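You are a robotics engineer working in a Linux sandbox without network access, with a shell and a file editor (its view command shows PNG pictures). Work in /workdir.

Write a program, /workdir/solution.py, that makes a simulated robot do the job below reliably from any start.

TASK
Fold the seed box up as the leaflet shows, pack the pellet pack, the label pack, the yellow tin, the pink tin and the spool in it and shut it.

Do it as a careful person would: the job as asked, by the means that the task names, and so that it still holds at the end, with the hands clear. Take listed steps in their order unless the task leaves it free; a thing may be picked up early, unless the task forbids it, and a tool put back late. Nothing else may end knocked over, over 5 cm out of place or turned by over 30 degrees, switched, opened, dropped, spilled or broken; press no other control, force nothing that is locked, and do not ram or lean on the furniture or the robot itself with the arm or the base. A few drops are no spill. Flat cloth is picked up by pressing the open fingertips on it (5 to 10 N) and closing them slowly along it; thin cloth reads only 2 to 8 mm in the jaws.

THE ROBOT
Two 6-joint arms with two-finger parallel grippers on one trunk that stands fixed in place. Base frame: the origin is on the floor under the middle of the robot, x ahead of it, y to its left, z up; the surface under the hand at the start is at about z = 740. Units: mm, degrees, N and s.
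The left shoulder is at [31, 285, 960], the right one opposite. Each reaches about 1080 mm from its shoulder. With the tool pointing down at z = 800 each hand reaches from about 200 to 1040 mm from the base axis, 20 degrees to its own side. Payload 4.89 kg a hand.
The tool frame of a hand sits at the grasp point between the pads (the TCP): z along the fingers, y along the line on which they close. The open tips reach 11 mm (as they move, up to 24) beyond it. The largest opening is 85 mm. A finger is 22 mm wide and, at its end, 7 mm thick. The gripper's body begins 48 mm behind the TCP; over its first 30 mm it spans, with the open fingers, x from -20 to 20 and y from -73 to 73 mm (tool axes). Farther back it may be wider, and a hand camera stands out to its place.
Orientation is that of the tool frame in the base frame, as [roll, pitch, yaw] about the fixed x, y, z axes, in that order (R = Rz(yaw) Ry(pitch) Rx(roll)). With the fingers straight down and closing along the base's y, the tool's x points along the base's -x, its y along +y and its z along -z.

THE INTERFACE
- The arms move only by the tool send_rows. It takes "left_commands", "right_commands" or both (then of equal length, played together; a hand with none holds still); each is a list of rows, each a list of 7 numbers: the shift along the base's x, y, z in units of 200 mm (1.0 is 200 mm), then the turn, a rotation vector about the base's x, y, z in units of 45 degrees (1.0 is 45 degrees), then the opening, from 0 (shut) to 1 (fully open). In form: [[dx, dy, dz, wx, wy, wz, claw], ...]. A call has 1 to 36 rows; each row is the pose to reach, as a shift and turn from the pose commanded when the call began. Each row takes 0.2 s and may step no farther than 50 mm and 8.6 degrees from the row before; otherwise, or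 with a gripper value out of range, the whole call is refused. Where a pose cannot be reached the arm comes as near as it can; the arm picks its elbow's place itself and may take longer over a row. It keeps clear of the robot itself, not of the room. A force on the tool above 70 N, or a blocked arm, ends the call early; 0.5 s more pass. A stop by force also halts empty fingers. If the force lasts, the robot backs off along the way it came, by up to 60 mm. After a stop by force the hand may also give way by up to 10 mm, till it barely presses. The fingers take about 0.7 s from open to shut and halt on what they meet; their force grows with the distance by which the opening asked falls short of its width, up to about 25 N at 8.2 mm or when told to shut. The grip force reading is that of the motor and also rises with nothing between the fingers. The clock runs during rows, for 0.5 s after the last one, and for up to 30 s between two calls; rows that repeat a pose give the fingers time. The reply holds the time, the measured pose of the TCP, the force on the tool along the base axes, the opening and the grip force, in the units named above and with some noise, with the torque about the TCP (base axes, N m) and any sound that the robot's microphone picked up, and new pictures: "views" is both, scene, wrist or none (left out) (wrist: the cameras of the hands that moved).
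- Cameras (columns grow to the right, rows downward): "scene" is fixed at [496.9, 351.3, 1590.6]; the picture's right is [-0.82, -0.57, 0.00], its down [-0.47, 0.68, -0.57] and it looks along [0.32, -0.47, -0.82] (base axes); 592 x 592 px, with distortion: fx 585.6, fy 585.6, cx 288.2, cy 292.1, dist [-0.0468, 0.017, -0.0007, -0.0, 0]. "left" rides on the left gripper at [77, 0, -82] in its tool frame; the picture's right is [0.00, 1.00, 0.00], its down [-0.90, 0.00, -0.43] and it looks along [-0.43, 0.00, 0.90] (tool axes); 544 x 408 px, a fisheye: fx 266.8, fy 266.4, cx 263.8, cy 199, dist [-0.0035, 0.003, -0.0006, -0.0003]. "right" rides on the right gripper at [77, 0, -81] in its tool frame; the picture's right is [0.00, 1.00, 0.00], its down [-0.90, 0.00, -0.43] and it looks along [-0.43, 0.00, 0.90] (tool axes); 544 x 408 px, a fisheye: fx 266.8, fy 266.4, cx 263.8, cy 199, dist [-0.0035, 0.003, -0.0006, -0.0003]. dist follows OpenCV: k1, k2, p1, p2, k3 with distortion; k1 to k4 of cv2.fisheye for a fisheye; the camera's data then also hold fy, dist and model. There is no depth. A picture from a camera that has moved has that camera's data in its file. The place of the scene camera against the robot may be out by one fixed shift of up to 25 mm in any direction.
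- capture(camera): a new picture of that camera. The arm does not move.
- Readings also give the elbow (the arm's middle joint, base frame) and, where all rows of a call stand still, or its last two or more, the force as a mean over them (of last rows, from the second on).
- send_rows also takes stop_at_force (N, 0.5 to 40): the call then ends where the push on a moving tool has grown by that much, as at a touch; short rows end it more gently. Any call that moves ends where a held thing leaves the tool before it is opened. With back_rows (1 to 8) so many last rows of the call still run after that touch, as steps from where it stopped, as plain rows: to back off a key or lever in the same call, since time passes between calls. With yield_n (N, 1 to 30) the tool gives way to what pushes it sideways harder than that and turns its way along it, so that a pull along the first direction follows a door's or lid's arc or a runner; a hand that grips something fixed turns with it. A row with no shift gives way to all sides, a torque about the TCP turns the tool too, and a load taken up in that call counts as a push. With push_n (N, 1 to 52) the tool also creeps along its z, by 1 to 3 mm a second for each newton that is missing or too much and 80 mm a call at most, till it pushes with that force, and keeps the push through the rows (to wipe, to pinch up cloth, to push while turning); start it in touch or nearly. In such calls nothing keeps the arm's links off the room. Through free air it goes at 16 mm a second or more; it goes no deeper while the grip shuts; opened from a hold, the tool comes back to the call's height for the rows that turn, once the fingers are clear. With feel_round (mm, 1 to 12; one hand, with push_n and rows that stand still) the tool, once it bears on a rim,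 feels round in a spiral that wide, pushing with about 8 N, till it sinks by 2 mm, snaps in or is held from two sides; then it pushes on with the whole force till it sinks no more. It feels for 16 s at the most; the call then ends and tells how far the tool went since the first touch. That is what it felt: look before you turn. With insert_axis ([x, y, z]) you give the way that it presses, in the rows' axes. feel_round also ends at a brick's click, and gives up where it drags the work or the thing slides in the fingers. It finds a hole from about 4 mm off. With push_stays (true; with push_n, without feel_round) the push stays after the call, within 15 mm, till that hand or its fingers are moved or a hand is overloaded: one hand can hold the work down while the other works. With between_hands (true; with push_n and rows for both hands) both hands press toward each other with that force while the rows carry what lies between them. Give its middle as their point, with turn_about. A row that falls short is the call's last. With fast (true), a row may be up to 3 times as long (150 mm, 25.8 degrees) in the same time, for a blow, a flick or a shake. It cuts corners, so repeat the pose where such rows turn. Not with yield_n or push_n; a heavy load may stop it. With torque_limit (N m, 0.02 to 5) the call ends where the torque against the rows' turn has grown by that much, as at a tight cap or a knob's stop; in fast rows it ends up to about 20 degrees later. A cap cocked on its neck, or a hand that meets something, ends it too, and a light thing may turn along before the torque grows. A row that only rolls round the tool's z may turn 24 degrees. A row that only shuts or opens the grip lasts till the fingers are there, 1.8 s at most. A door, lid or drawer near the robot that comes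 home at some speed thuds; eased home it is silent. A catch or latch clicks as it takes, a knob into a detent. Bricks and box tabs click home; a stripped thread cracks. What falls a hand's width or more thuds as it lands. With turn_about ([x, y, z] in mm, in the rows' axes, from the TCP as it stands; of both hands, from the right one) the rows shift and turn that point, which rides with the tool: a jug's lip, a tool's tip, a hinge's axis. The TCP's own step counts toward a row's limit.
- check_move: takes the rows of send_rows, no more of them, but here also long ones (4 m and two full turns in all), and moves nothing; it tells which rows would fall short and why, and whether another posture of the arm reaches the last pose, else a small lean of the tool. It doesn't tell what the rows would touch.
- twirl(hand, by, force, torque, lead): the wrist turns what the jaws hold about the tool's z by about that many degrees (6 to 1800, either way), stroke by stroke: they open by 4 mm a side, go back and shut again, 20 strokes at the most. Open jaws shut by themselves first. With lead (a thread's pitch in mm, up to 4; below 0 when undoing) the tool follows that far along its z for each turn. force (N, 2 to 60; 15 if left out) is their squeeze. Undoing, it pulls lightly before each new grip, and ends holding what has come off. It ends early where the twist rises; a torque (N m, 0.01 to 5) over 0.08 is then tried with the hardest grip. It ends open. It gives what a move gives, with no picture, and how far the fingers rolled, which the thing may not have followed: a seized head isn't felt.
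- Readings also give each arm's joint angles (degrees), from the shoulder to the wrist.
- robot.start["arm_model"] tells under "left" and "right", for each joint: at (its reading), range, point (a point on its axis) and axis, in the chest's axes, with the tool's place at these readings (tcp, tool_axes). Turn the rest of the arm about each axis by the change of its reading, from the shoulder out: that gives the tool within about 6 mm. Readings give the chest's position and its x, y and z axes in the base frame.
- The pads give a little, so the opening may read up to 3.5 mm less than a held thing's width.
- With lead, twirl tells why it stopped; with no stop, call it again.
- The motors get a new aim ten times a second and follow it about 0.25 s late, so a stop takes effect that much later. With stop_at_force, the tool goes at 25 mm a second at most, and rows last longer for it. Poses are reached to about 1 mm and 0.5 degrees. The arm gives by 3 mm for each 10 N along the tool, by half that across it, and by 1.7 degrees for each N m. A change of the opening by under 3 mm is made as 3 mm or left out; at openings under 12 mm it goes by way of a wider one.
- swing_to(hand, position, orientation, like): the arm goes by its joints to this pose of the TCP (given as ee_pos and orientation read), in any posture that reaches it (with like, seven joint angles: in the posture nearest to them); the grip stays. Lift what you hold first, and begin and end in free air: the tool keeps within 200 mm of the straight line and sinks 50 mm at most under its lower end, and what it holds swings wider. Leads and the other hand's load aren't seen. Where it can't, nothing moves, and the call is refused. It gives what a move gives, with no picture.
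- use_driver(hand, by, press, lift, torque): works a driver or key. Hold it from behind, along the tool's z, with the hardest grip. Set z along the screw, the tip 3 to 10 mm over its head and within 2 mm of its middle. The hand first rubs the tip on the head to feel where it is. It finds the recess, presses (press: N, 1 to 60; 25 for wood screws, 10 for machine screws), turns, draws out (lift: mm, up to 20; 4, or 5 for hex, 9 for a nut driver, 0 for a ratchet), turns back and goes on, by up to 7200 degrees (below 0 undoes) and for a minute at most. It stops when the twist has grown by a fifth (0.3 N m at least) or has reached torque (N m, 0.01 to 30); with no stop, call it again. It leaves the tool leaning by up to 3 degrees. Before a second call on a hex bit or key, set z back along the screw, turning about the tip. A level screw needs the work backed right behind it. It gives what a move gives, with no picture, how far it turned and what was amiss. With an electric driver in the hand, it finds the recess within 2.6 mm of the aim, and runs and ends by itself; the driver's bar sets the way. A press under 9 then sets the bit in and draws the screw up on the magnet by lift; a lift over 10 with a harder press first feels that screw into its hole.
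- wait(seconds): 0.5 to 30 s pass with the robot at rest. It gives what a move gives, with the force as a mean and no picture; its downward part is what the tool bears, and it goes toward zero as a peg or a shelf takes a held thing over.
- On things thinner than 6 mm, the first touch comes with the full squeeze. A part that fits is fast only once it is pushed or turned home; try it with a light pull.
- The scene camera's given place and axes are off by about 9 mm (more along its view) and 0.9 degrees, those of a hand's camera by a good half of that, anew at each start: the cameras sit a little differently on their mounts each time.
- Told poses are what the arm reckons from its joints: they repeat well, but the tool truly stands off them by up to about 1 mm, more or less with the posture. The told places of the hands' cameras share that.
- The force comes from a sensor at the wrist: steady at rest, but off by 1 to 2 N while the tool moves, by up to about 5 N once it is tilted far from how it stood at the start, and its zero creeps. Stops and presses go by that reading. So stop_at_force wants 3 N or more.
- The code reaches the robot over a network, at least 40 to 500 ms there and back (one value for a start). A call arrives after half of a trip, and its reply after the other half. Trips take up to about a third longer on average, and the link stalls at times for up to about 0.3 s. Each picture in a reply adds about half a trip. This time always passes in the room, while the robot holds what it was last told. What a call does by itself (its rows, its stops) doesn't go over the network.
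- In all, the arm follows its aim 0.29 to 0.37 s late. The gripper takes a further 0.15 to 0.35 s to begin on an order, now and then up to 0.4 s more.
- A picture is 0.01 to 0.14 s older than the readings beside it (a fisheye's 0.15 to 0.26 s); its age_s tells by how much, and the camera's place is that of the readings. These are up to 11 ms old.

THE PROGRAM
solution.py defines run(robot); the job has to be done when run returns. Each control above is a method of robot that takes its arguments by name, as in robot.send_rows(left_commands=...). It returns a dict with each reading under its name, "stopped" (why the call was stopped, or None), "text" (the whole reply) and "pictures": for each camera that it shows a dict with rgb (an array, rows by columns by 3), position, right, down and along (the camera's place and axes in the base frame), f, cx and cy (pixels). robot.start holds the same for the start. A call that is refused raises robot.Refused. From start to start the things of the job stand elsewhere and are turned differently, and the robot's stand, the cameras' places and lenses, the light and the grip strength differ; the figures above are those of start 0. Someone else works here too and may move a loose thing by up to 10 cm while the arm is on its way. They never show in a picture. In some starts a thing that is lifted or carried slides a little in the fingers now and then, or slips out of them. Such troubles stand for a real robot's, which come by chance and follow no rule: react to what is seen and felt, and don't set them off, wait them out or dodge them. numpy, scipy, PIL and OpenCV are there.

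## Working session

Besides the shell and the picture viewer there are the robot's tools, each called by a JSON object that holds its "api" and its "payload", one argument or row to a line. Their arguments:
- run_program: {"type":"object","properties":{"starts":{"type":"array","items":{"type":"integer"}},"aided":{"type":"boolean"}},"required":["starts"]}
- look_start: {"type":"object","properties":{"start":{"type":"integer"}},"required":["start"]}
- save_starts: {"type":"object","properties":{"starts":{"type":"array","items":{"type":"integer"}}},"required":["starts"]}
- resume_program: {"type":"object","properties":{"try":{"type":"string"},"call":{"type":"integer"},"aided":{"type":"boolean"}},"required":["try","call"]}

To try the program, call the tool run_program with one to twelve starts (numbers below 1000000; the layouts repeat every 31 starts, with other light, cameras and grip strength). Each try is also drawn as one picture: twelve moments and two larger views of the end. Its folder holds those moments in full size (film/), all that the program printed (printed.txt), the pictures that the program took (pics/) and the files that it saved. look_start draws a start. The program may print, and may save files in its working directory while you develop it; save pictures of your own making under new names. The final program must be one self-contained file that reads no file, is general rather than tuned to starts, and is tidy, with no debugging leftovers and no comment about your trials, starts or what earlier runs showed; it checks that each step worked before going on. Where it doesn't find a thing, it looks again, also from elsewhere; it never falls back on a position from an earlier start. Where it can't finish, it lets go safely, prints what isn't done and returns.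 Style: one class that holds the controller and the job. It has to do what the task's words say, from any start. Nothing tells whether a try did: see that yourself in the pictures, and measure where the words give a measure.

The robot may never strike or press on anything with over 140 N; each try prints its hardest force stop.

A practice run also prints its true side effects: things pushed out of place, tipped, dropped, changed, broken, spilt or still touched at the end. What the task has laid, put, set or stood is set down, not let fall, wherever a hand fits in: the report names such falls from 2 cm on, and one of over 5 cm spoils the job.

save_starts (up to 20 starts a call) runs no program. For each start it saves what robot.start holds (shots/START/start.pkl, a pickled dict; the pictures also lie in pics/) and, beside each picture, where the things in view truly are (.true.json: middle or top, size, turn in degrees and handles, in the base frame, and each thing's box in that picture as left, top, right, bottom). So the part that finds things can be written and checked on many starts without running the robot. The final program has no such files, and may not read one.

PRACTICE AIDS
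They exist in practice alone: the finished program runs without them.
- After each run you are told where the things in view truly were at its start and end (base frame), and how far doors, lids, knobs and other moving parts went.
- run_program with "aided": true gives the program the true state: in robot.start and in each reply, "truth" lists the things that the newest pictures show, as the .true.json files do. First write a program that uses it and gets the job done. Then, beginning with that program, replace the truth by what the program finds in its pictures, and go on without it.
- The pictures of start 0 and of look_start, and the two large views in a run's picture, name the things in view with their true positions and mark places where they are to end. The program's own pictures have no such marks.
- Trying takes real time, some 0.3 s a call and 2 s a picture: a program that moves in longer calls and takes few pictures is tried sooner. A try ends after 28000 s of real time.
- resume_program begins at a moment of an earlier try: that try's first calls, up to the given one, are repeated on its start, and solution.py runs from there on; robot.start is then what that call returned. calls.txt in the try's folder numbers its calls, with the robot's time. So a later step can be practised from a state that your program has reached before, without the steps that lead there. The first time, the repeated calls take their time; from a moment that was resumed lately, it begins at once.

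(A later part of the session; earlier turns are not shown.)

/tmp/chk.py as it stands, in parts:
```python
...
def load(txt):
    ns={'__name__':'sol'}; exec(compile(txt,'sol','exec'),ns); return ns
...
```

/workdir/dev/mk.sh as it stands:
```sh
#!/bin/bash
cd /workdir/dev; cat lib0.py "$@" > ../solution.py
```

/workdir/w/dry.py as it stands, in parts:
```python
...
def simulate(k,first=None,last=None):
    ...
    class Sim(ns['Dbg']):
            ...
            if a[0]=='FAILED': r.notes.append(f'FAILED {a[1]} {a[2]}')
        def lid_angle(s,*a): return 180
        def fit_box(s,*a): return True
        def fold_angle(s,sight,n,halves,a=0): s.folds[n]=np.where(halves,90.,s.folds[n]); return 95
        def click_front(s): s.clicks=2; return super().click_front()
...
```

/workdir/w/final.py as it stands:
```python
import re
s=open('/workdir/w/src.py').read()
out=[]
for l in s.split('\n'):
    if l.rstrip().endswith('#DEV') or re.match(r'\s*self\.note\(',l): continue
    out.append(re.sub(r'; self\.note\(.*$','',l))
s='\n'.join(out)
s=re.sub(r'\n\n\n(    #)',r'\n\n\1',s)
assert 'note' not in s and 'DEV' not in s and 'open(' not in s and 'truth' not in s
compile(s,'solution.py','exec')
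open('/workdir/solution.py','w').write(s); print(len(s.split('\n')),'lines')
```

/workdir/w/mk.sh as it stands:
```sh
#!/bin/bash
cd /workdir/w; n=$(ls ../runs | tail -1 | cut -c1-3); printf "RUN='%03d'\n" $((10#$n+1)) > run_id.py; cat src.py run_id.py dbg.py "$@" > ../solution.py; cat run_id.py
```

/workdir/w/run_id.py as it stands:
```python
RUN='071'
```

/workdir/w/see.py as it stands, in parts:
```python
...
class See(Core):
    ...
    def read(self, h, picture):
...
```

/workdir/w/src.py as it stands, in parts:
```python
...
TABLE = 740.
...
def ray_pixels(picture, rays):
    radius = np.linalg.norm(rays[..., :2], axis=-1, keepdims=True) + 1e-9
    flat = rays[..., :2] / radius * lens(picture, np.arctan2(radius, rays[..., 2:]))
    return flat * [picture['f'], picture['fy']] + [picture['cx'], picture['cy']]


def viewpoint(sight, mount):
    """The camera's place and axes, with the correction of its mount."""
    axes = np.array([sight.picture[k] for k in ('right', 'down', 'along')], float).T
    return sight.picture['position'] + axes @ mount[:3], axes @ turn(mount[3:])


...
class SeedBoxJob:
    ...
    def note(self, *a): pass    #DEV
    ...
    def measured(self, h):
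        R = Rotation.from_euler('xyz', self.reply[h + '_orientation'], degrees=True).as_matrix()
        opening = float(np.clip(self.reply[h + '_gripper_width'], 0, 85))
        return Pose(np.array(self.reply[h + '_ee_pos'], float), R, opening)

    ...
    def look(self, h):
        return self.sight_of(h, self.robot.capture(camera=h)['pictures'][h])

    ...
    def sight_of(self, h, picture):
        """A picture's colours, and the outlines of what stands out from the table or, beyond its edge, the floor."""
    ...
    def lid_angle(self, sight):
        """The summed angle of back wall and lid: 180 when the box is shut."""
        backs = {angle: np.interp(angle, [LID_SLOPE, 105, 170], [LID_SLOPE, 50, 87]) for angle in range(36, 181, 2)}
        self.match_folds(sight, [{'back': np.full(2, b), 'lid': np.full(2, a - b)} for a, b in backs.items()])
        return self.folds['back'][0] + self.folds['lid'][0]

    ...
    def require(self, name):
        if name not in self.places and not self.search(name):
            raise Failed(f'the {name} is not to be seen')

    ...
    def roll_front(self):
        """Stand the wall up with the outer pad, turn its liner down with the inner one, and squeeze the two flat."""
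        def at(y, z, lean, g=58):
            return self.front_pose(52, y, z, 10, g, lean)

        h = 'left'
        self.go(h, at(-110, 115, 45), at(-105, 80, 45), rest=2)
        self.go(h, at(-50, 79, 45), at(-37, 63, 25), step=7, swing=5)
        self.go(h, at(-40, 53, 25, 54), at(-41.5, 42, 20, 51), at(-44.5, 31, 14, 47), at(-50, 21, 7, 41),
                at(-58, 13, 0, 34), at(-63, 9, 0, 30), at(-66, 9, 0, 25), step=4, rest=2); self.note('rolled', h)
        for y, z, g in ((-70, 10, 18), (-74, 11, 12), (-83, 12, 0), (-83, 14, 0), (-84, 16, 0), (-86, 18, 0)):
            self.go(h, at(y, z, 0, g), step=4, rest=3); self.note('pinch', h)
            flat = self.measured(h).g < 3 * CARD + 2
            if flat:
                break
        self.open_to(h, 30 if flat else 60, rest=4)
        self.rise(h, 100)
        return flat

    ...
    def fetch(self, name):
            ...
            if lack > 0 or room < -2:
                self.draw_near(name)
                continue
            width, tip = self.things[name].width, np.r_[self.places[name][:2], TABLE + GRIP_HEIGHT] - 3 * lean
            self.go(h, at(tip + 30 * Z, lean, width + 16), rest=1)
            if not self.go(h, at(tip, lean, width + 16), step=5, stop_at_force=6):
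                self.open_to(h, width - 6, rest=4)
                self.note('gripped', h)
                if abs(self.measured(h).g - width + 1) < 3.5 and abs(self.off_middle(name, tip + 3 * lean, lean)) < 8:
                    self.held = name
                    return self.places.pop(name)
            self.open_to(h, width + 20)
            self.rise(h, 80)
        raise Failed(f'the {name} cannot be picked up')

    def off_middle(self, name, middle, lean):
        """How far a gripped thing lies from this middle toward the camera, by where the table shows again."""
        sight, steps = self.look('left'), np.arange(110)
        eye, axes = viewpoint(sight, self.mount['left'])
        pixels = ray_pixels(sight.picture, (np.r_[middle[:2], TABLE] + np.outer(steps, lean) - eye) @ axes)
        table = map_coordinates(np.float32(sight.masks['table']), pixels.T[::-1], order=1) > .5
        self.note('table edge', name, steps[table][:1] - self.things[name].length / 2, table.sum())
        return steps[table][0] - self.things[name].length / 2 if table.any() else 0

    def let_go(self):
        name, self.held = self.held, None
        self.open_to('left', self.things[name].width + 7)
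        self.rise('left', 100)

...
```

View /tmp/m.png

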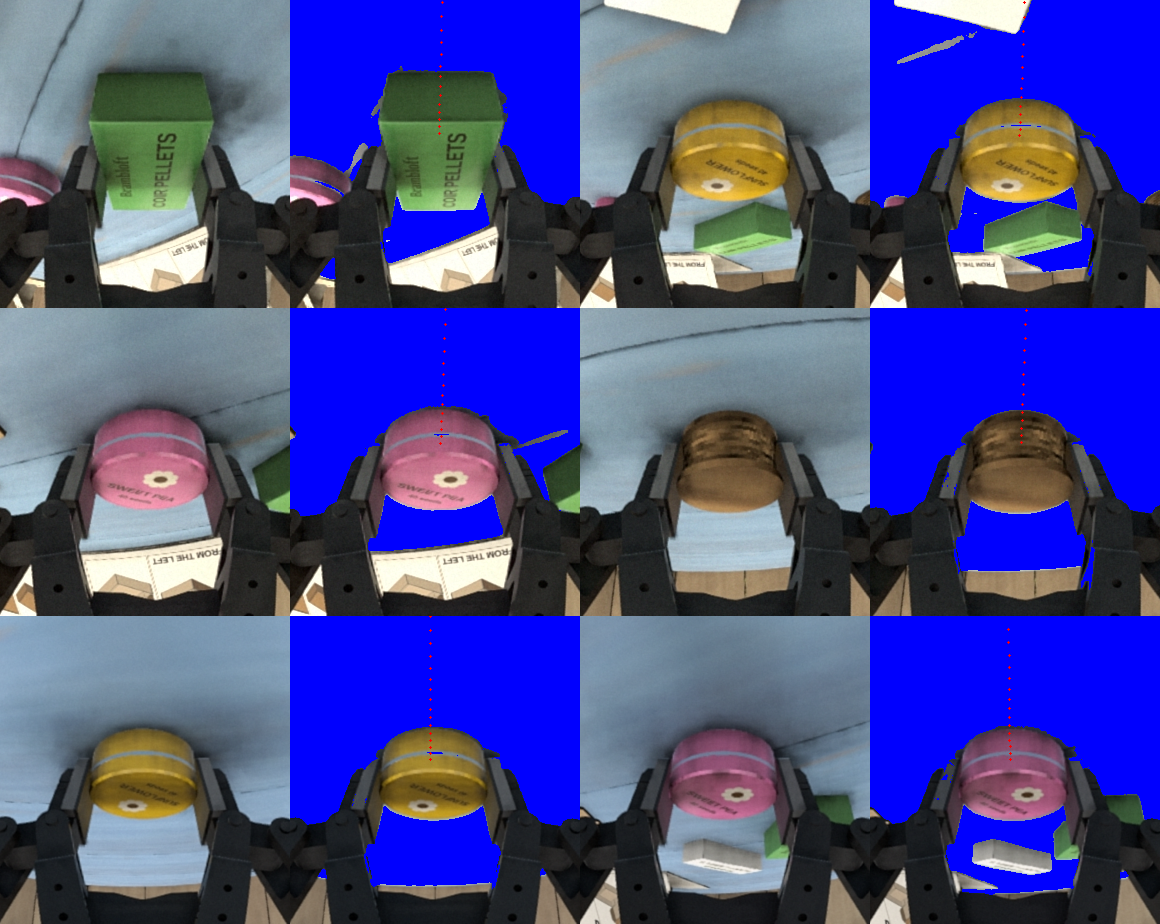

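```bash
cd /workdir/w; cat > /tmp/om2.py <<'E'
import pickle,glob,re,sys,numpy as np,cv2
ns={}; exec(open('/workdir/w/src.py').read(),ns)
J=ns['SeedBoxJob']
rows=[]
for tag in ('587','744','107','971','310','089'):
    for l in open(f'/workdir/w/log/071_{tag}.txt'):
        m=re.match(r'#(\d+) table edge t=\d+ (\w+ ?\w*) \[(.*?)\] (\d+)',l)
        if not m: continue
        d=pickle.load(open(f'/workdir/w/log/071_{tag}_{int(m[1]):03d}.pkl','rb'))
        s=J.__new__(J); s.__dict__.update(d['state']); s.things={n:ns['Thing'](*t) for n,t in s.things.items()}
        name=m[2]; q=ns['Pose'](*d['state']['aim']['left'])
        lean=ns['unit'](q.R[:,0]*[1,1,0]); mid=np.r_[s.places[name][:2],740]
        sight=s.sight_of('left',d['picture']); eye,axes=ns['viewpoint'](sight,s.mount['left'])
        steps=np.arange(110)
        px=ns['ray_pixels'](sight.picture,(mid+np.outer(steps,lean)-eye)@axes)
        t=d['seen'].get(name); true=(np.array(t['centre'])-mid)@lean if t else np.nan
        out=[]
        for k in (1,5,7,9,11,13):
            mask=cv2.medianBlur(np.uint8(sight.masks['table']),k) if k>1 else np.uint8(sight.masks['table'])
            tb=ns['map_coordinates'](mask,px.T[::-1],order=0)>0
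            out.append(steps[tb][0]-s.things[name].length/2-true)
        rows.append(out)
        if max(map(abs,out))>2.5: print(tag,m[1],name,round(true,1),np.round(out,1))
rows=np.array(rows); print(len(rows),np.nanmax(abs(rows),0),np.nanstd(rows,0),np.nanmean(rows,0))
E
python /tmp/om2.py
```

```text
587 77 yellow tin 0.9 [-17.9  -0.9  -0.9  -0.9  -0.9  -0.9]
587 85 pink tin 0.3 [-18.3  -0.3  -0.3  -0.3  -0.3  -0.3]
744 19 pellet pack 3.1 [-3.6 -2.6  2.4  2.4  2.4  2.4]
744 27 pellet pack 17.3 [-2.8 -2.8  2.2  2.2  2.2  2.2]
744 45 label pack 3.8 [-3.3 -3.3 -3.3 -3.3 -3.3 -3.3]
744 53 label pack 18.2 [-2.7 -2.7 -2.7 -2.7 -2.7 -2.7]
744 71 yellow tin 2.6 [-3.6 -3.6 -3.6 -3.6 -3.6 -3.6]
744 86 pink tin 2.9 [-3.9 -3.9 -3.9 -3.9 -3.9 -3.9]
744 94 spool 3.6 [-3.6 -3.6 -3.6 -3.6 -3.6 -3.6]
971 55 label pack 2.3 [-2.8 -2.8 -2.8 -2.8 -1.8 -1.8]
971 73 label pack -11.8 [-2.7 -2.7 -2.7 -2.7 -2.7 -2.7]
310 19 pellet pack -0.7 [3.2 3.2 3.2 3.2 3.2 3.2]
310 37 pellet pack -15.1 [2.6 2.6 2.6 2.6 2.6 2.6]
310 78 yellow tin -1.2 [-18.8   1.2   1.2   1.2   1.2   1.2]
089 45 label pack 2.3 [-2.8 -2.8 -2.8 -2.8 -2.8 -2.8]
089 71 yellow tin 2.6 [-2.6 -2.6 -2.6 -2.6 -2.6 -2.6]
54 [18.84896524  3.87565439  3.87565439  3.87565439  3.87565439  3.87565439] [4.3705033  1.78803006 1.82811777 1.82811777 1.79940446 1.78534243] [-1.91027445 -0.87323742 -0.70657075 -0.70657075 -0.66953371 -0.68805223]
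```

```bash
cd /workdir/w; cp src.py src_071.py; cat > /tmp/e.py <<'E'
s=open('/workdir/w/src.py').read()
def rep(a,b):
    global s
    assert s.count(a)==1,(s.count(a),a); s=s.replace(a,b)
rep("""        h = 'left'
        for _ in range(10):
            self.require(name)""","""        h = 'left'
        for attempt in range(10):
            self.require(name)""")
rep("""                if abs(self.measured(h).g - width + 1) < 3.5 and abs(self.off_middle(name, tip + 3 * lean, lean)) < 8:
""","""                if abs(self.measured(h).g - width + 1) < 3.5 and (attempt > 6 or abs(self.off_middle(name, lean)) < 8):
""")
a=s.index("    def off_middle("); b=s.index("    def let_go(")
s=s[:a]+'''    def off_middle(self, name, lean):
        """How far the gripped thing lies from its noted place toward the camera, by where the table shows again."""
        sight, steps = self.look('left'), np.arange(110)
        eye, axes = viewpoint(sight, self.mount['left'])
        line = np.r_[self.places[name][:2], TABLE] + np.outer(steps, lean)
        mask = cv2.medianBlur(np.uint8(sight.masks['table']), 9)    # drops a tin's band, which is the table's colour
        table = map_coordinates(mask, ray_pixels(sight.picture, (line - eye) @ axes).T[::-1], order=0) > 0
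        self.note('table edge', name, steps[table][:1] - self.things[name].length / 2, table.sum())
        return steps[table][0] - self.things[name].length / 2 if table.any() else 0

'''+s[b:]
open('/workdir/w/src.py','w').write(s)
d=open('/workdir/w/dry.py').read()
if 'off_middle' not in d:
    d=d.replace("        def lid_angle(s,*a): return 180\n","        def lid_angle(s,*a): return 180\n        def off_middle(s,*a): return 0\n"); open('/workdir/w/dry.py','w').write(d)
E
python /tmp/e.py; awk 'length>120' src.py; cat t.py; ./mk.sh t.py; OMP_NUM_THREADS=1 N=2 python dry.py L 0 1 11 13 14 17 19 20 25 26 30 2>&1 | cut -c1-220
```

```text
def run(robot):
    Dbg(robot).steps()
RUN='072'
0: 323 calls 930s [-158   84    8] r15 pel r15 ASIDE yel [688.  72.] r15 draw lab 70 r15 lab r15 yel r15 pin r15 draw spo 50 r15 spo
1: 318 calls 909s [-122   83  -11] r15 ASIDE spo [720. 196.] r15 draw pel 170 r15 pel r15 lab r15 yel r15 pin r15 spo
11: 318 calls 912s [-206 -109   25] r15 pel r15 ASIDE yel [692. 340.] r15 draw lab 30 r15 lab r15 yel r15 pin r15 spo
13: 323 calls 916s r15 ASIDE spo [656.  72.] [-153   20   16] r15 pel r15 draw lab 130 r15 lab r15 yel r14 pin r15 spo
14: 331 calls 933s r15 ASIDE pel [660.  96.] [-143   39   24] r15 pel r15 ASIDE yel [752. 228.] r15 draw lab 70 r15 lab r15 yel r15 pin r15 spo
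17: 305 calls 882s [-100 -183   10] r15 pel r15 lab r15 yel r15 pin r15 spo
19: 305 calls 885s [-205 -104   19] r15 pel r15 lab r15 yel r15 pin r15 spo
20: 305 calls 885s [-124 -271  -34] r15 pel r15 lab r15 yel r15 pin r15 spo
25: 323 calls 921s r15 ASIDE yel [728. 208.] [-185  -21  -18] r15 draw pel 210 r15 pel r15 lab r15 yel r15 pin r15 spo
26: 305 calls 881s [-156 -110    2] r15 pel r15 lab r15 yel r15 pin r15 spo
30: 310 calls 899s [-112 -142  -16] r15 pel r15 lab r15 yel r15 draw pin 70 r15 pin r15 spo
```

```bash
cd /workdir/w; python final.py; awk 'length>120' ../solution.py; cp ../solution.py final_072.py; python -m pyflakes ../solution.py 2>&1 | head
```

```text
    STEPS = ('survey', 'place_blank', 'fold_sides', 'fold_ears', 'fold_front', 'fold_back', 'fold_lid_edges', 'pack', 'shut')
            s.__dict__.update(d); s.things={n:Thing(*t) for n,t in s.things.items()}; s.see(s.reply); print('state loaded')
            s.tag='%03d'%(round(sum(s.reply['left_ee_pos'])*10+sum(s.reply['right_ee_pos'])*10)%1000); print('log',s.tag)
    def key(s): return '/workdir/w/st/%.1f_%.0f_%.0f.pkl'%(s.reply['time_s'],sum(s.reply['left_ee_pos'])*10,sum(s.reply['right_ee_pos'])*10)
        d={k:v for k,v in s.__dict__.items() if k not in('robot','reply','aim','dry','peek')}; d['aim']={h:tuple(q) for h,q in s.aim.items()}; d['things']={n:tuple(t) for n,t in s.things.items()}; return d
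        pickle.dump(dict(h=h,picture=r['pictures'][h],seen=s.seen,state=s.state()),open(f'/workdir/w/log/{RUN}_{s.tag}_{s.n:03d}.pkl','wb'))
            return s.log(t,'good',a[0],'stray',a[1],'err',e if b else '?',' '.join(f'{n[:2]}{n[-2:] if " " in n else ""}{h if len(h)<2 else ""}={v:.0f}' for (n,h),v in zip(a[3],a[2][3:])))
        s.log(f'   look {s.n}',' '.join(f'{ab(n)}={x["now"]:.0f}' for n,x in sorted(s.seen.items()) if 'now' in x and abs(x['now'])>=.5),('box',b['centre'],b['yaw'],b['tilt']) if b else '')
python3.13: No module named pyflakes
Traceback (most recent call last):
  File "/workdir/w/final.py", line 9, in <module>
    assert 'note' not in s and 'DEV' not in s and 'open(' not in s and 'truth' not in s
           ^^^^^^^^^^^^^^^^^^^^^^^^^^^^^^^^^^^^^^^^^^^^^^^^^^^^^^^^^^^^^^^^^^^^^^^^^^^^
AssertionError
```

{"api": "run_program", "payload": {
  "starts": [155,156,157,166,168,169,172,174,175,180,181,185]
}}

```text
start 155: the program ran to its end; ended at 936 s after 365 calls; force stops 0; side effects: none; picture: runs/072_start155/film.png
truly, at the start (base frame, mm): seed box middle [804.0, -305.0, 741.0], turned 173.0 degrees; pellet pack middle [751.0, 228.0, 752.0], turned 78.0 degrees; seed box inside top [803.0, -306.0, 743.0], turned 173.0 degrees; label pack middle [941.0, 36.0, 750.0], turned -147.0 degrees; yellow tin middle [843.0, 53.0, 751.0], turned -93.0 degrees; pink tin middle [880.0, 192.0, 751.0], turned -31.0 degrees; spool middle [986.0, 127.0, 753.0], turned 134.0 degrees; seed box right side middle [677.0, -289.0, 741.0], turned to 0.0 degrees (shut 90.0, open 0.0); seed box right back ear middle [664.0, -400.0, 741.0], turned to 0.0 degrees (shut 90.0, open 0.0); seed box right front ear middle [691.0, -177.0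, 741.0], turned to -0.0 degrees (shut 90.0, open 0.0); seed box back wall middle [790.0, -416.0, 741.0], turned to -0.0 degrees (shut 90.0, open 0.0); seed box front wall middle [817.0, -193.0, 741.0], turned to -0.0 degrees (shut 90.0, open 0.0); seed box right lid wing middle [660.0, -511.0, 741.0], turned to 0.0 degrees (shut 90.0, open 0.0); seed box wall top middle [821.0, -165.0, 741.0], turned to -0.0 degrees (shut 90.0, open 0.0); seed box inner wall middle [824.0, -136.0, 741.0], turned to -0.0 degrees (shut 90.0, open 0.0); seed box lid middle [777.0, -522.0, 741.0], turned to 0.0 degrees (shut 90.0, open 0.0)
truly, at the end (base frame, mm): seed box middle [704.0, -137.0, 741.0], turned -180.0 degrees; seed box wall top middle [704.0, -54.0, 793.0], turned to 87.5 degrees (shut 90.0, open 0.0); seed box front wall middle [704.0, -50.0, 767.0], turned to 89.4 degrees (shut 90.0, open 0.0); seed box lid flap middle [704.0, -62.0, 772.0], turned to 87.4 degrees (shut 90.0, open 0.0); seed box inner wall middle [704.0, -57.0, 768.0], turned to 91.7 degrees (shut 90.0, open 0.0); seed box back wall middle [704.0, -225.0, 767.0], turned to 87.5 degrees (shut 90.0, open 0.0); seed box lid middle [704.0, -144.0, 793.0], turned to 92.3 degrees (shut 90.0, open 0.0); seed box right lid wing middle [608.0, -141.0, 773.0], turned to 93.3 degrees (shut 90.0, open 0.0); seed box right side middle [603.0, -137.0, 767.0], turned to 90.3 degrees (shut 90.0, open 0.0); seed box left side middle [806.0, -137.0, 767.0], turned to 89.5 degrees (shut 90.0, open 0.0)
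truly, parts that move: seed box right side turns from 90 (shut) to 0 (open) degrees: 0 at the start, 0 to 151.9 on the way, 90.3 at the end; seed box right back ear turns from 90 (shut) to 0 (open) degrees: 0 at the start, -47.9 to 167.9 on the way, 89.5 at the end; seed box right front ear turns from 90 (shut) to 0 (open) degrees: -0 at the start, -47.9 to 162.8 on the way, 89.6 at the end; seed box back wall turns from 90 (shut) to 0 (open) degrees: -0 at the start, -0.2 to 90 on the way, 87.5 at the end; seed box front wall turns from 90 (shut) to 0 (open) degrees: -0 at the start, -0 to 90.7 on the way, 89.4 at the end; seed box right lid wing turns from 90 (shut) to 0 (open) degrees: 0 at the start, 0 to 161.4 on the way, 93.3 at the end; seed box wall top turns from 90 (shut) to 0 (open) degrees: -0 at the start, -0.1 to 98.1 on the way, 87.5 at the end; seed box inner wall turns from 90 (shut) to 0 (open) degrees: -0 at the start, -0 to 108.8 on the way, 91.7 at the end
log 514

start 156: the program ran to its end; ended at 983 s after 350 calls; force stops 0; side effects: none; picture: runs/072_start156/film.png
truly, at the start (base frame, mm): seed box middle [771.0, -304.0, 741.0], turned -170.0 degrees; pellet pack middle [960.0, 47.0, 752.0], turned -111.0 degrees; seed box inside top [772.0, -305.0, 743.0], turned -170.0 degrees; label pack middle [886.0, 170.0, 750.0], turned -152.0 degrees; yellow tin middle [672.0, 41.0, 751.0], turned 16.0 degrees; pink tin middle [753.0, 91.0, 751.0], turned -79.0 degrees; spool middle [852.0, -29.0, 753.0], turned -108.0 degrees; seed box right front ear middle [627.0, -215.0, 741.0], turned to -0.0 degrees (shut 90.0, open 0.0); seed box right side middle [646.0, -326.0, 741.0], turned to 0.0 degrees (shut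 90.0, open 0.0); seed box front wall middle [752.0, -193.0, 741.0], turned to -0.0 degrees (shut 90.0, open 0.0); seed box wall top middle [747.0, -165.0, 741.0], turned to -0.0 degrees (shut 90.0, open 0.0); seed box inner wall middle [742.0, -137.0, 741.0], turned to -0.0 degrees (shut 90.0, open 0.0); seed box right back ear middle [666.0, -436.0, 741.0], turned to 0.0 degrees (shut 90.0, open 0.0); seed box back wall middle [791.0, -414.0, 741.0], turned to -0.0 degrees (shut 90.0, open 0.0)
truly, at the end (base frame, mm): seed box middle [705.0, -138.0, 741.0], turned -180.0 degrees; seed box wall top middle [705.0, -55.0, 793.0], turned to 88.5 degrees (shut 90.0, open 0.0); seed box front wall middle [705.0, -51.0, 767.0], turned to 89.4 degrees (shut 90.0, open 0.0); seed box inner wall middle [705.0, -58.0, 768.0], turned to 90.7 degrees (shut 90.0, open 0.0); seed box lid flap middle [705.0, -63.0, 771.0], turned to 87.2 degrees (shut 90.0, open 0.0); seed box back wall middle [706.0, -226.0, 767.0], turned to 87.5 degrees (shut 90.0, open 0.0); seed box lid middle [705.0, -145.0, 792.0], turned to 92.5 degrees (shut 90.0, open 0.0); seed box right lid wing middle [610.0, -142.0, 773.0], turned to 94.7 degrees (shut 90.0, open 0.0); seed box right side middle [604.0, -139.0, 767.0], turned to 90.1 degrees (shut 90.0, open 0.0); seed box left lid wing middle [801.0, -142.0, 773.0], turned to 94.3 degrees (shut 90.0, open 0.0); seed box left side middle [807.0, -138.0, 767.0], turned to 89.3 degrees (shut 90.0, open 0.0)
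truly, parts that move: seed box right front ear turns from 90 (shut) to 0 (open) degrees: -0 at the start, -52.8 to 164.7 on the way, 89.6 at the end; seed box right side turns from 90 (shut) to 0 (open) degrees: 0 at the start, 0 to 153.2 on the way, 90.1 at the end; seed box front wall turns from 90 (shut) to 0 (open) degrees: -0 at the start, -0 to 90.6 on the way, 89.4 at the end; seed box wall top turns from 90 (shut) to 0 (open) degrees: -0 at the start, -0 to 98.1 on the way, 88.5 at the end; seed box inner wall turns from 90 (shut) to 0 (open) degrees: -0 at the start, -0 to 109.3 on the way, 90.7 at the end; seed box right back ear turns from 90 (shut) to 0 (open) degrees: 0 at the start, -52.7 to 166.4 on the way, 89.5 at the end; seed box back wall turns from 90 (shut) to 0 (open) degrees: -0 at the start, -0.1 to 89.3 on the way, 87.5 at the end; seed box left front ear turns from 90 (shut) to 0 (open) degrees: -0 at the start, -36.9 to 163.6 on the way, 89.6 at the end
log 816

start 157: the program ran to its end; ended at 924 s after 350 calls; force stops 0; side effects: none; picture: runs/072_start157/film.png
truly, at the start (base frame, mm): seed box middle [739.0, -177.0, 741.0], turned 177.0 degrees; pellet pack middle [976.0, 115.0, 752.0], turned 122.0 degrees; seed box inside top [739.0, -178.0, 743.0], turned 177.0 degrees; label pack middle [700.0, 213.0, 750.0], turned -35.0 degrees; yellow tin middle [806.0, 182.0, 751.0], turned -148.0 degrees; pink tin middle [881.0, 71.0, 751.0], turned 39.0 degrees; spool middle [928.0, 275.0, 753.0], turned -121.0 degrees; seed box right side middle [612.0, -169.0, 741.0], turned to 0.0 degrees (shut 90.0, open 0.0); seed box right front ear middle [619.0, -57.0, 741.0], turned to -0.0 degrees (shut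 90.0, open 0.0); seed box right back ear middle [606.0, -281.0, 741.0], turned to 0.0 degrees (shut 90.0, open 0.0); seed box front wall middle [746.0, -65.0, 741.0], turned to -0.0 degrees (shut 90.0, open 0.0); seed box wall top middle [747.0, -36.0, 741.0], turned to -0.0 degrees (shut 90.0, open 0.0); seed box back wall middle [733.0, -289.0, 741.0], turned to -0.0 degrees (shut 90.0, open 0.0); seed box inner wall middle [749.0, -8.0, 741.0], turned to -0.0 degrees (shut 90.0, open 0.0); seed box right lid wing middle [610.0, -392.0, 741.0], turned to 0.0 degrees (shut 90.0, open 0.0); seed box lid middle [727.0, -396.0, 741.0], turned to 0.0 degrees (shut 90.0, open 0.0)
truly, at the end (base frame, mm): seed box wall top middle [703.0, -54.0, 793.0], turned to 86.4 degrees (shut 90.0, open 0.0); seed box front wall middle [703.0, -51.0, 767.0], turned to 89.4 degrees (shut 90.0, open 0.0); seed box right front ear middle [631.0, -56.0, 767.0], turned to 89.6 degrees (shut 90.0, open 0.0); seed box inner wall middle [703.0, -58.0, 768.0], turned to 92.8 degrees (shut 90.0, open 0.0); seed box lid flap middle [704.0, -63.0, 772.0], turned to 87.3 degrees (shut 90.0, open 0.0); seed box back wall middle [708.0, -226.0, 767.0], turned to 87.5 degrees (shut 90.0, open 0.0); seed box lid middle [706.0, -145.0, 793.0], turned to 92.4 degrees (shut 90.0, open 0.0); seed box right lid wing middle [609.0, -144.0, 773.0], turned to 91.3 degrees (shut 90.0, open 0.0); seed box right side middle [604.0, -141.0, 767.0], turned to 89.7 degrees (shut 90.0, open 0.0); seed box left side middle [807.0, -136.0, 767.0], turned to 89.6 degrees (shut 90.0, open 0.0)
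truly, parts that move: seed box right side turns from 90 (shut) to 0 (open) degrees: 0 at the start, 0 to 151.8 on the way, 89.7 at the end; seed box right front ear turns from 90 (shut) to 0 (open) degrees: -0 at the start, -47.7 to 162.9 on the way, 89.6 at the end; seed box right back ear turns from 90 (shut) to 0 (open) degrees: 0 at the start, -47.6 to 169.4 on the way, 89.5 at the end; seed box front wall turns from 90 (shut) to 0 (open) degrees: -0 at the start, -0 to 90.6 on the way, 89.4 at the end; seed box wall top turns from 90 (shut) to 0 (open) degrees: -0 at the start, -0 to 98 on the way, 86.4 at the end; seed box back wall turns from 90 (shut) to 0 (open) degrees: -0 at the start, -0.1 to 89.8 on the way, 87.5 at the end; seed box inner wall turns from 90 (shut) to 0 (open) degrees: -0 at the start, -0 to 109.3 on the way, 92.8 at the end; seed box right lid wing turns from 90 (shut) to 0 (open) degrees: 0 at the start, 0 to 157.5 on the way, 91.3 at the end
log 144

start 166: the program ran to its end; ended at 902 s after 360 calls; force stops 0; side effects: none; picture: runs/072_start166/film.png
truly, at the start (base frame, mm): seed box middle [846.0, -133.0, 741.0], turned 158.0 degrees; pellet pack middle [713.0, 182.0, 752.0], turned -41.0 degrees; seed box inside top [845.0, -134.0, 743.0], turned 158.0 degrees; label pack middle [937.0, 287.0, 750.0], turned -86.0 degrees; yellow tin middle [869.0, 324.0, 751.0], turned 114.0 degrees; pink tin middle [791.0, 291.0, 751.0], turned 82.0 degrees; spool middle [895.0, 158.0, 753.0], turned 21.0 degrees; seed box right back ear middle [686.0, -188.0, 741.0], turned to 0.0 degrees (shut 90.0, open 0.0); seed box right lid wing middle [653.0, -294.0, 741.0], turned to 0.0 degrees (shut 90.0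, open 0.0); seed box right side middle [728.0, -84.0, 741.0], turned to 0.0 degrees (shut 90.0, open 0.0); seed box back wall middle [803.0, -237.0, 741.0], turned to -0.0 degrees (shut 90.0, open 0.0); seed box lid middle [762.0, -335.0, 741.0], turned to 0.0 degrees (shut 90.0, open 0.0); seed box right front ear middle [772.0, 20.0, 741.0], turned to -0.0 degrees (shut 90.0, open 0.0); seed box lid flap middle [723.0, -430.0, 741.0], turned to 0.0 degrees (shut 90.0, open 0.0)
truly, at the end (base frame, mm): seed box middle [704.0, -139.0, 741.0], turned 180.0 degrees; seed box wall top middle [705.0, -56.0, 793.0], turned to 89.9 degrees (shut 90.0, open 0.0); seed box front wall middle [705.0, -53.0, 767.0], turned to 89.4 degrees (shut 90.0, open 0.0); seed box right front ear middle [632.0, -56.0, 767.0], turned to 89.6 degrees (shut 90.0, open 0.0); seed box inner wall middle [705.0, -60.0, 767.0], turned to 89.3 degrees (shut 90.0, open 0.0); seed box lid flap middle [705.0, -64.0, 770.0], turned to 86.9 degrees (shut 90.0, open 0.0); seed box back wall middle [704.0, -227.0, 767.0], turned to 87.6 degrees (shut 90.0, open 0.0); seed box lid middle [704.0, -147.0, 792.0], turned to 92.8 degrees (shut 90.0, open 0.0); seed box right lid wing middle [608.0, -143.0, 772.0], turned to 92.8 degrees (shut 90.0, open 0.0); seed box right side middle [603.0, -139.0, 767.0], turned to 89.8 degrees (shut 90.0, open 0.0); seed box left side middle [806.0, -140.0, 767.0], turned to 89.8 degrees (shut 90.0, open 0.0)
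truly, parts that move: seed box right back ear turns from 90 (shut) to 0 (open) degrees: 0 at the start, -44.2 to 170 on the way, 89.5 at the end; seed box right lid wing turns from 90 (shut) to 0 (open) degrees: 0 at the start, 0 to 160.6 on the way, 92.8 at the end; seed box right side turns from 90 (shut) to 0 (open) degrees: 0 at the start, 0 to 150.9 on the way, 89.8 at the end; seed box back wall turns from 90 (shut) to 0 (open) degrees: -0 at the start, -0.1 to 88.5 on the way, 87.6 at the end; seed box lid turns from 90 (shut) to 0 (open) degrees: 0 at the start, -1.5 to 92.8 on the way, 92.8 at the end; seed box right front ear turns from 90 (shut) to 0 (open) degrees: -0 at the start, -44.3 to 164.5 on the way, 89.6 at the end; seed box lid flap turns from 90 (shut) to 0 (open) degrees: 0 at the start, 0 to 120.1 on the way, 86.9 at the end; seed box left lid wing turns from 90 (shut) to 0 (open) degrees: 0 at the start, 0 to 165.8 on the way, 95.3 at the end
log 169

start 168: the program ran to its end; ended at 1035 s after 365 calls; force stops 0; side effects: none; picture: runs/072_start168/film.png
truly, at the start (base frame, mm): seed box middle [799.0, -248.0, 741.0], turned 166.0 degrees; pellet pack middle [909.0, 201.0, 752.0], turned 92.0 degrees; seed box inside top [799.0, -250.0, 743.0], turned 166.0 degrees; label pack middle [995.0, 10.0, 750.0], turned -75.0 degrees; yellow tin middle [824.0, 179.0, 751.0], turned 67.0 degrees; pink tin middle [791.0, 16.0, 751.0], turned -174.0 degrees; spool middle [657.0, -19.0, 753.0], turned -102.0 degrees; seed box right back ear middle [649.0, -326.0, 741.0], turned to 0.0 degrees (shut 90.0, open 0.0); seed box right side middle [676.0, -218.0, 741.0], turned to 0.0 degrees (shut 90.0, open 0.0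); seed box right lid wing middle [632.0, -436.0, 741.0], turned to 0.0 degrees (shut 90.0, open 0.0); seed box back wall middle [772.0, -357.0, 741.0], turned to -0.0 degrees (shut 90.0, open 0.0); seed box right front ear middle [703.0, -109.0, 741.0], turned to -0.0 degrees (shut 90.0, open 0.0); seed box lid middle [746.0, -461.0, 741.0], turned to 0.0 degrees (shut 90.0, open 0.0); seed box front wall middle [826.0, -139.0, 741.0], turned to -0.0 degrees (shut 90.0, open 0.0); seed box wall top middle [833.0, -111.0, 741.0], turned to -0.0 degrees (shut 90.0, open 0.0); seed box left back ear middle [895.0, -388.0, 741.0], turned to 0.0 degrees (shut 90.0, open 0.0)
truly, at the end (base frame, mm): seed box middle [704.0, -143.0, 741.0], turned -178.0 degrees; seed box wall top middle [702.0, -60.0, 793.0], turned to 89.7 degrees (shut 90.0, open 0.0); seed box front wall middle [701.0, -57.0, 767.0], turned to 89.4 degrees (shut 90.0, open 0.0); seed box lid flap middle [702.0, -68.0, 775.0], turned to 88.3 degrees (shut 90.0, open 0.0); seed box right front ear middle [629.0, -62.0, 767.0], turned to 89.6 degrees (shut 90.0, open 0.0); seed box inner wall middle [702.0, -64.0, 767.0], turned to 89.5 degrees (shut 90.0, open 0.0); seed box back wall middle [707.0, -231.0, 767.0], turned to 87.4 degrees (shut 90.0, open 0.0); seed box lid middle [704.0, -151.0, 794.0], turned to 91.2 degrees (shut 90.0, open 0.0); seed box right lid wing middle [609.0, -150.0, 775.0], turned to 93.7 degrees (shut 90.0, open 0.0); seed box right side middle [602.0, -147.0, 767.0], turned to 89.3 degrees (shut 90.0, open 0.0); seed box left side middle [806.0, -140.0, 767.0], turned to 89.3 degrees (shut 90.0, open 0.0)
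truly, parts that move: seed box right back ear turns from 90 (shut) to 0 (open) degrees: 0 at the start, -42.9 to 167.8 on the way, 89.4 at the end; seed box right side turns from 90 (shut) to 0 (open) degrees: 0 at the start, 0 to 150.5 on the way, 89.3 at the end; seed box right lid wing turns from 90 (shut) to 0 (open) degrees: 0 at the start, 0 to 161 on the way, 93.7 at the end; seed box back wall turns from 90 (shut) to 0 (open) degrees: -0 at the start, -0.2 to 90 on the way, 87.4 at the end; seed box right front ear turns from 90 (shut) to 0 (open) degrees: -0 at the start, -42.9 to 164.9 on the way, 89.6 at the end; seed box lid turns from 90 (shut) to 0 (open) degrees: 0 at the start, -1.4 to 91.3 on the way, 91.2 at the end; seed box front wall turns from 90 (shut) to 0 (open) degrees: -0 at the start, -0 to 90.5 on the way, 89.4 at the end; seed box wall top turns from 90 (shut) to 0 (open) degrees: -0 at the start, -0.1 to 98.1 on the way, 89.7 at the end
log 838

start 169: the program ran to its end; ended at 997 s after 391 calls; force stops 0; side effects: none; picture: runs/072_start169/film.png
truly, at the start (base frame, mm): seed box middle [790.0, -265.0, 741.0], turned 159.0 degrees; pellet pack middle [708.0, 14.0, 752.0], turned 87.0 degrees; seed box inside top [790.0, -266.0, 743.0], turned 159.0 degrees; label pack middle [923.0, 95.0, 750.0], turned -101.0 degrees; yellow tin middle [828.0, 139.0, 751.0], turned -97.0 degrees; pink tin middle [816.0, 54.0, 751.0], turned -13.0 degrees; spool middle [856.0, 275.0, 753.0], turned 21.0 degrees; seed box right back ear middle [632.0, -325.0, 741.0], turned to 0.0 degrees (shut 90.0, open 0.0); seed box right side middle [671.0, -220.0, 741.0], turned to 0.0 degrees (shut 90.0, open 0.0);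 seed box right lid wing middle [603.0, -432.0, 741.0], turned to 0.0 degrees (shut 90.0, open 0.0); seed box back wall middle [751.0, -370.0, 741.0], turned to -0.0 degrees (shut 90.0, open 0.0); seed box right front ear middle [711.0, -115.0, 741.0], turned to -0.0 degrees (shut 90.0, open 0.0); seed box lid middle [714.0, -470.0, 741.0], turned to 0.0 degrees (shut 90.0, open 0.0); seed box front wall middle [830.0, -159.0, 741.0], turned to -0.0 degrees (shut 90.0, open 0.0); seed box lid flap middle [678.0, -566.0, 741.0], turned to 0.0 degrees (shut 90.0, open 0.0); seed box wall top middle [840.0, -132.0, 741.0], turned to -0.0 degrees (shut 90.0, open 0.0)
truly, at the end (base frame, mm): seed box middle [706.0, -143.0, 741.0], turned -178.0 degrees; seed box wall top middle [703.0, -59.0, 793.0], turned to 89.3 degrees (shut 90.0, open 0.0); seed box front wall middle [703.0, -56.0, 767.0], turned to 89.4 degrees (shut 90.0, open 0.0); seed box lid flap middle [704.0, -68.0, 775.0], turned to 88.2 degrees (shut 90.0, open 0.0); seed box right front ear middle [631.0, -62.0, 767.0], turned to 89.6 degrees (shut 90.0, open 0.0); seed box inner wall middle [703.0, -63.0, 768.0], turned to 89.9 degrees (shut 90.0, open 0.0); seed box back wall middle [708.0, -231.0, 767.0], turned to 87.4 degrees (shut 90.0, open 0.0); seed box lid middle [706.0, -150.0, 794.0], turned to 91.2 degrees (shut 90.0, open 0.0); seed box right lid wing middle [611.0, -149.0, 775.0], turned to 95.0 degrees (shut 90.0, open 0.0); seed box right side middle [604.0, -146.0, 767.0], turned to 89.4 degrees (shut 90.0, open 0.0); seed box left lid wing middle [802.0, -144.0, 775.0], turned to 93.7 degrees (shut 90.0, open 0.0); seed box left side middle [807.0, -140.0, 767.0], turned to 89.3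 degrees (shut 90.0, open 0.0)
truly, parts that move: seed box right back ear turns from 90 (shut) to 0 (open) degrees: 0 at the start, -50.6 to 167.2 on the way, 89.4 at the end; seed box right side turns from 90 (shut) to 0 (open) degrees: 0 at the start, 0 to 152.6 on the way, 89.4 at the end; seed box right lid wing turns from 90 (shut) to 0 (open) degrees: 0 at the start, 0 to 163.6 on the way, 95 at the end; seed box back wall turns from 90 (shut) to 0 (open) degrees: -0 at the start, -0.1 to 89.7 on the way, 87.4 at the end; seed box right front ear turns from 90 (shut) to 0 (open) degrees: -0 at the start, -50.6 to 164.1 on the way, 89.6 at the end; seed box lid turns from 90 (shut) to 0 (open) degrees: 0 at the start, -1.5 to 91.4 on the way, 91.2 at the end; seed box front wall turns from 90 (shut) to 0 (open) degrees: -0 at the start, -0 to 90.6 on the way, 89.4 at the end; seed box lid flap turns from 90 (shut) to 0 (open) degrees: 0 at the start, 0 to 117.3 on the way, 88.2 at the end
log 058

start 172: the program ran to its end; ended at 982 s after 345 calls; force stops 0; side effects: none; picture: runs/072_start172/film.png
truly, at the start (base frame, mm): seed box middle [751.0, -67.0, 741.0], turned 171.0 degrees; pellet pack middle [914.0, 153.0, 752.0], turned -20.0 degrees; seed box inside top [751.0, -69.0, 743.0], turned 171.0 degrees; label pack middle [805.0, 197.0, 750.0], turned 147.0 degrees; yellow tin middle [689.0, 196.0, 751.0], turned -173.0 degrees; pink tin middle [741.0, 416.0, 751.0], turned 17.0 degrees; spool middle [892.0, 298.0, 753.0], turned 12.0 degrees; seed box right back ear middle [609.0, -159.0, 741.0], turned to 0.0 degrees (shut 90.0, open 0.0); seed box right lid wing middle [603.0, -270.0, 741.0], turned to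 0.0 degrees (shut 90.0, open 0.0); seed box back wall middle [735.0, -179.0, 741.0], turned to -0.0 degrees (shut 90.0, open 0.0); seed box lid middle [719.0, -284.0, 741.0], turned to 0.0 degrees (shut 90.0, open 0.0); seed box right side middle [626.0, -49.0, 741.0], turned to 0.0 degrees (shut 90.0, open 0.0); seed box lid flap middle [704.0, -386.0, 741.0], turned to 0.0 degrees (shut 90.0, open 0.0); seed box left lid wing middle [834.0, -305.0, 741.0], turned to 0.0 degrees (shut 90.0, open 0.0); seed box left back ear middle [860.0, -197.0, 741.0], turned to 0.0 degrees (shut 90.0, open 0.0); seed box right front ear middle [642.0, 63.0, 741.0], turned to -0.0 degrees (shut 90.0, open 0.0)
truly, at the end (base frame, mm): seed box middle [704.0, -139.0, 741.0], turned 180.0 degrees; seed box wall top middle [704.0, -55.0, 793.0], turned to 86.5 degrees (shut 90.0, open 0.0); seed box front wall middle [704.0, -52.0, 767.0], turned to 89.4 degrees (shut 90.0, open 0.0); seed box right front ear middle [632.0, -55.0, 767.0], turned to 89.6 degrees (shut 90.0, open 0.0); seed box inner wall middle [704.0, -59.0, 768.0], turned to 92.7 degrees (shut 90.0, open 0.0); seed box lid flap middle [704.0, -64.0, 770.0], turned to 86.7 degrees (shut 90.0, open 0.0); seed box back wall middle [704.0, -226.0, 767.0], turned to 87.6 degrees (shut 90.0, open 0.0); seed box lid middle [704.0, -146.0, 792.0], turned to 93.0 degrees (shut 90.0, open 0.0); seed box right lid wing middle [607.0, -143.0, 772.0], turned to 91.5 degrees (shut 90.0, open 0.0); seed box right side middle [602.0, -139.0, 767.0], turned to 90.1 degrees (shut 90.0, open 0.0); seed box left side middle [805.0, -139.0, 767.0], turned to 89.7 degrees (shut 90.0, open 0.0)
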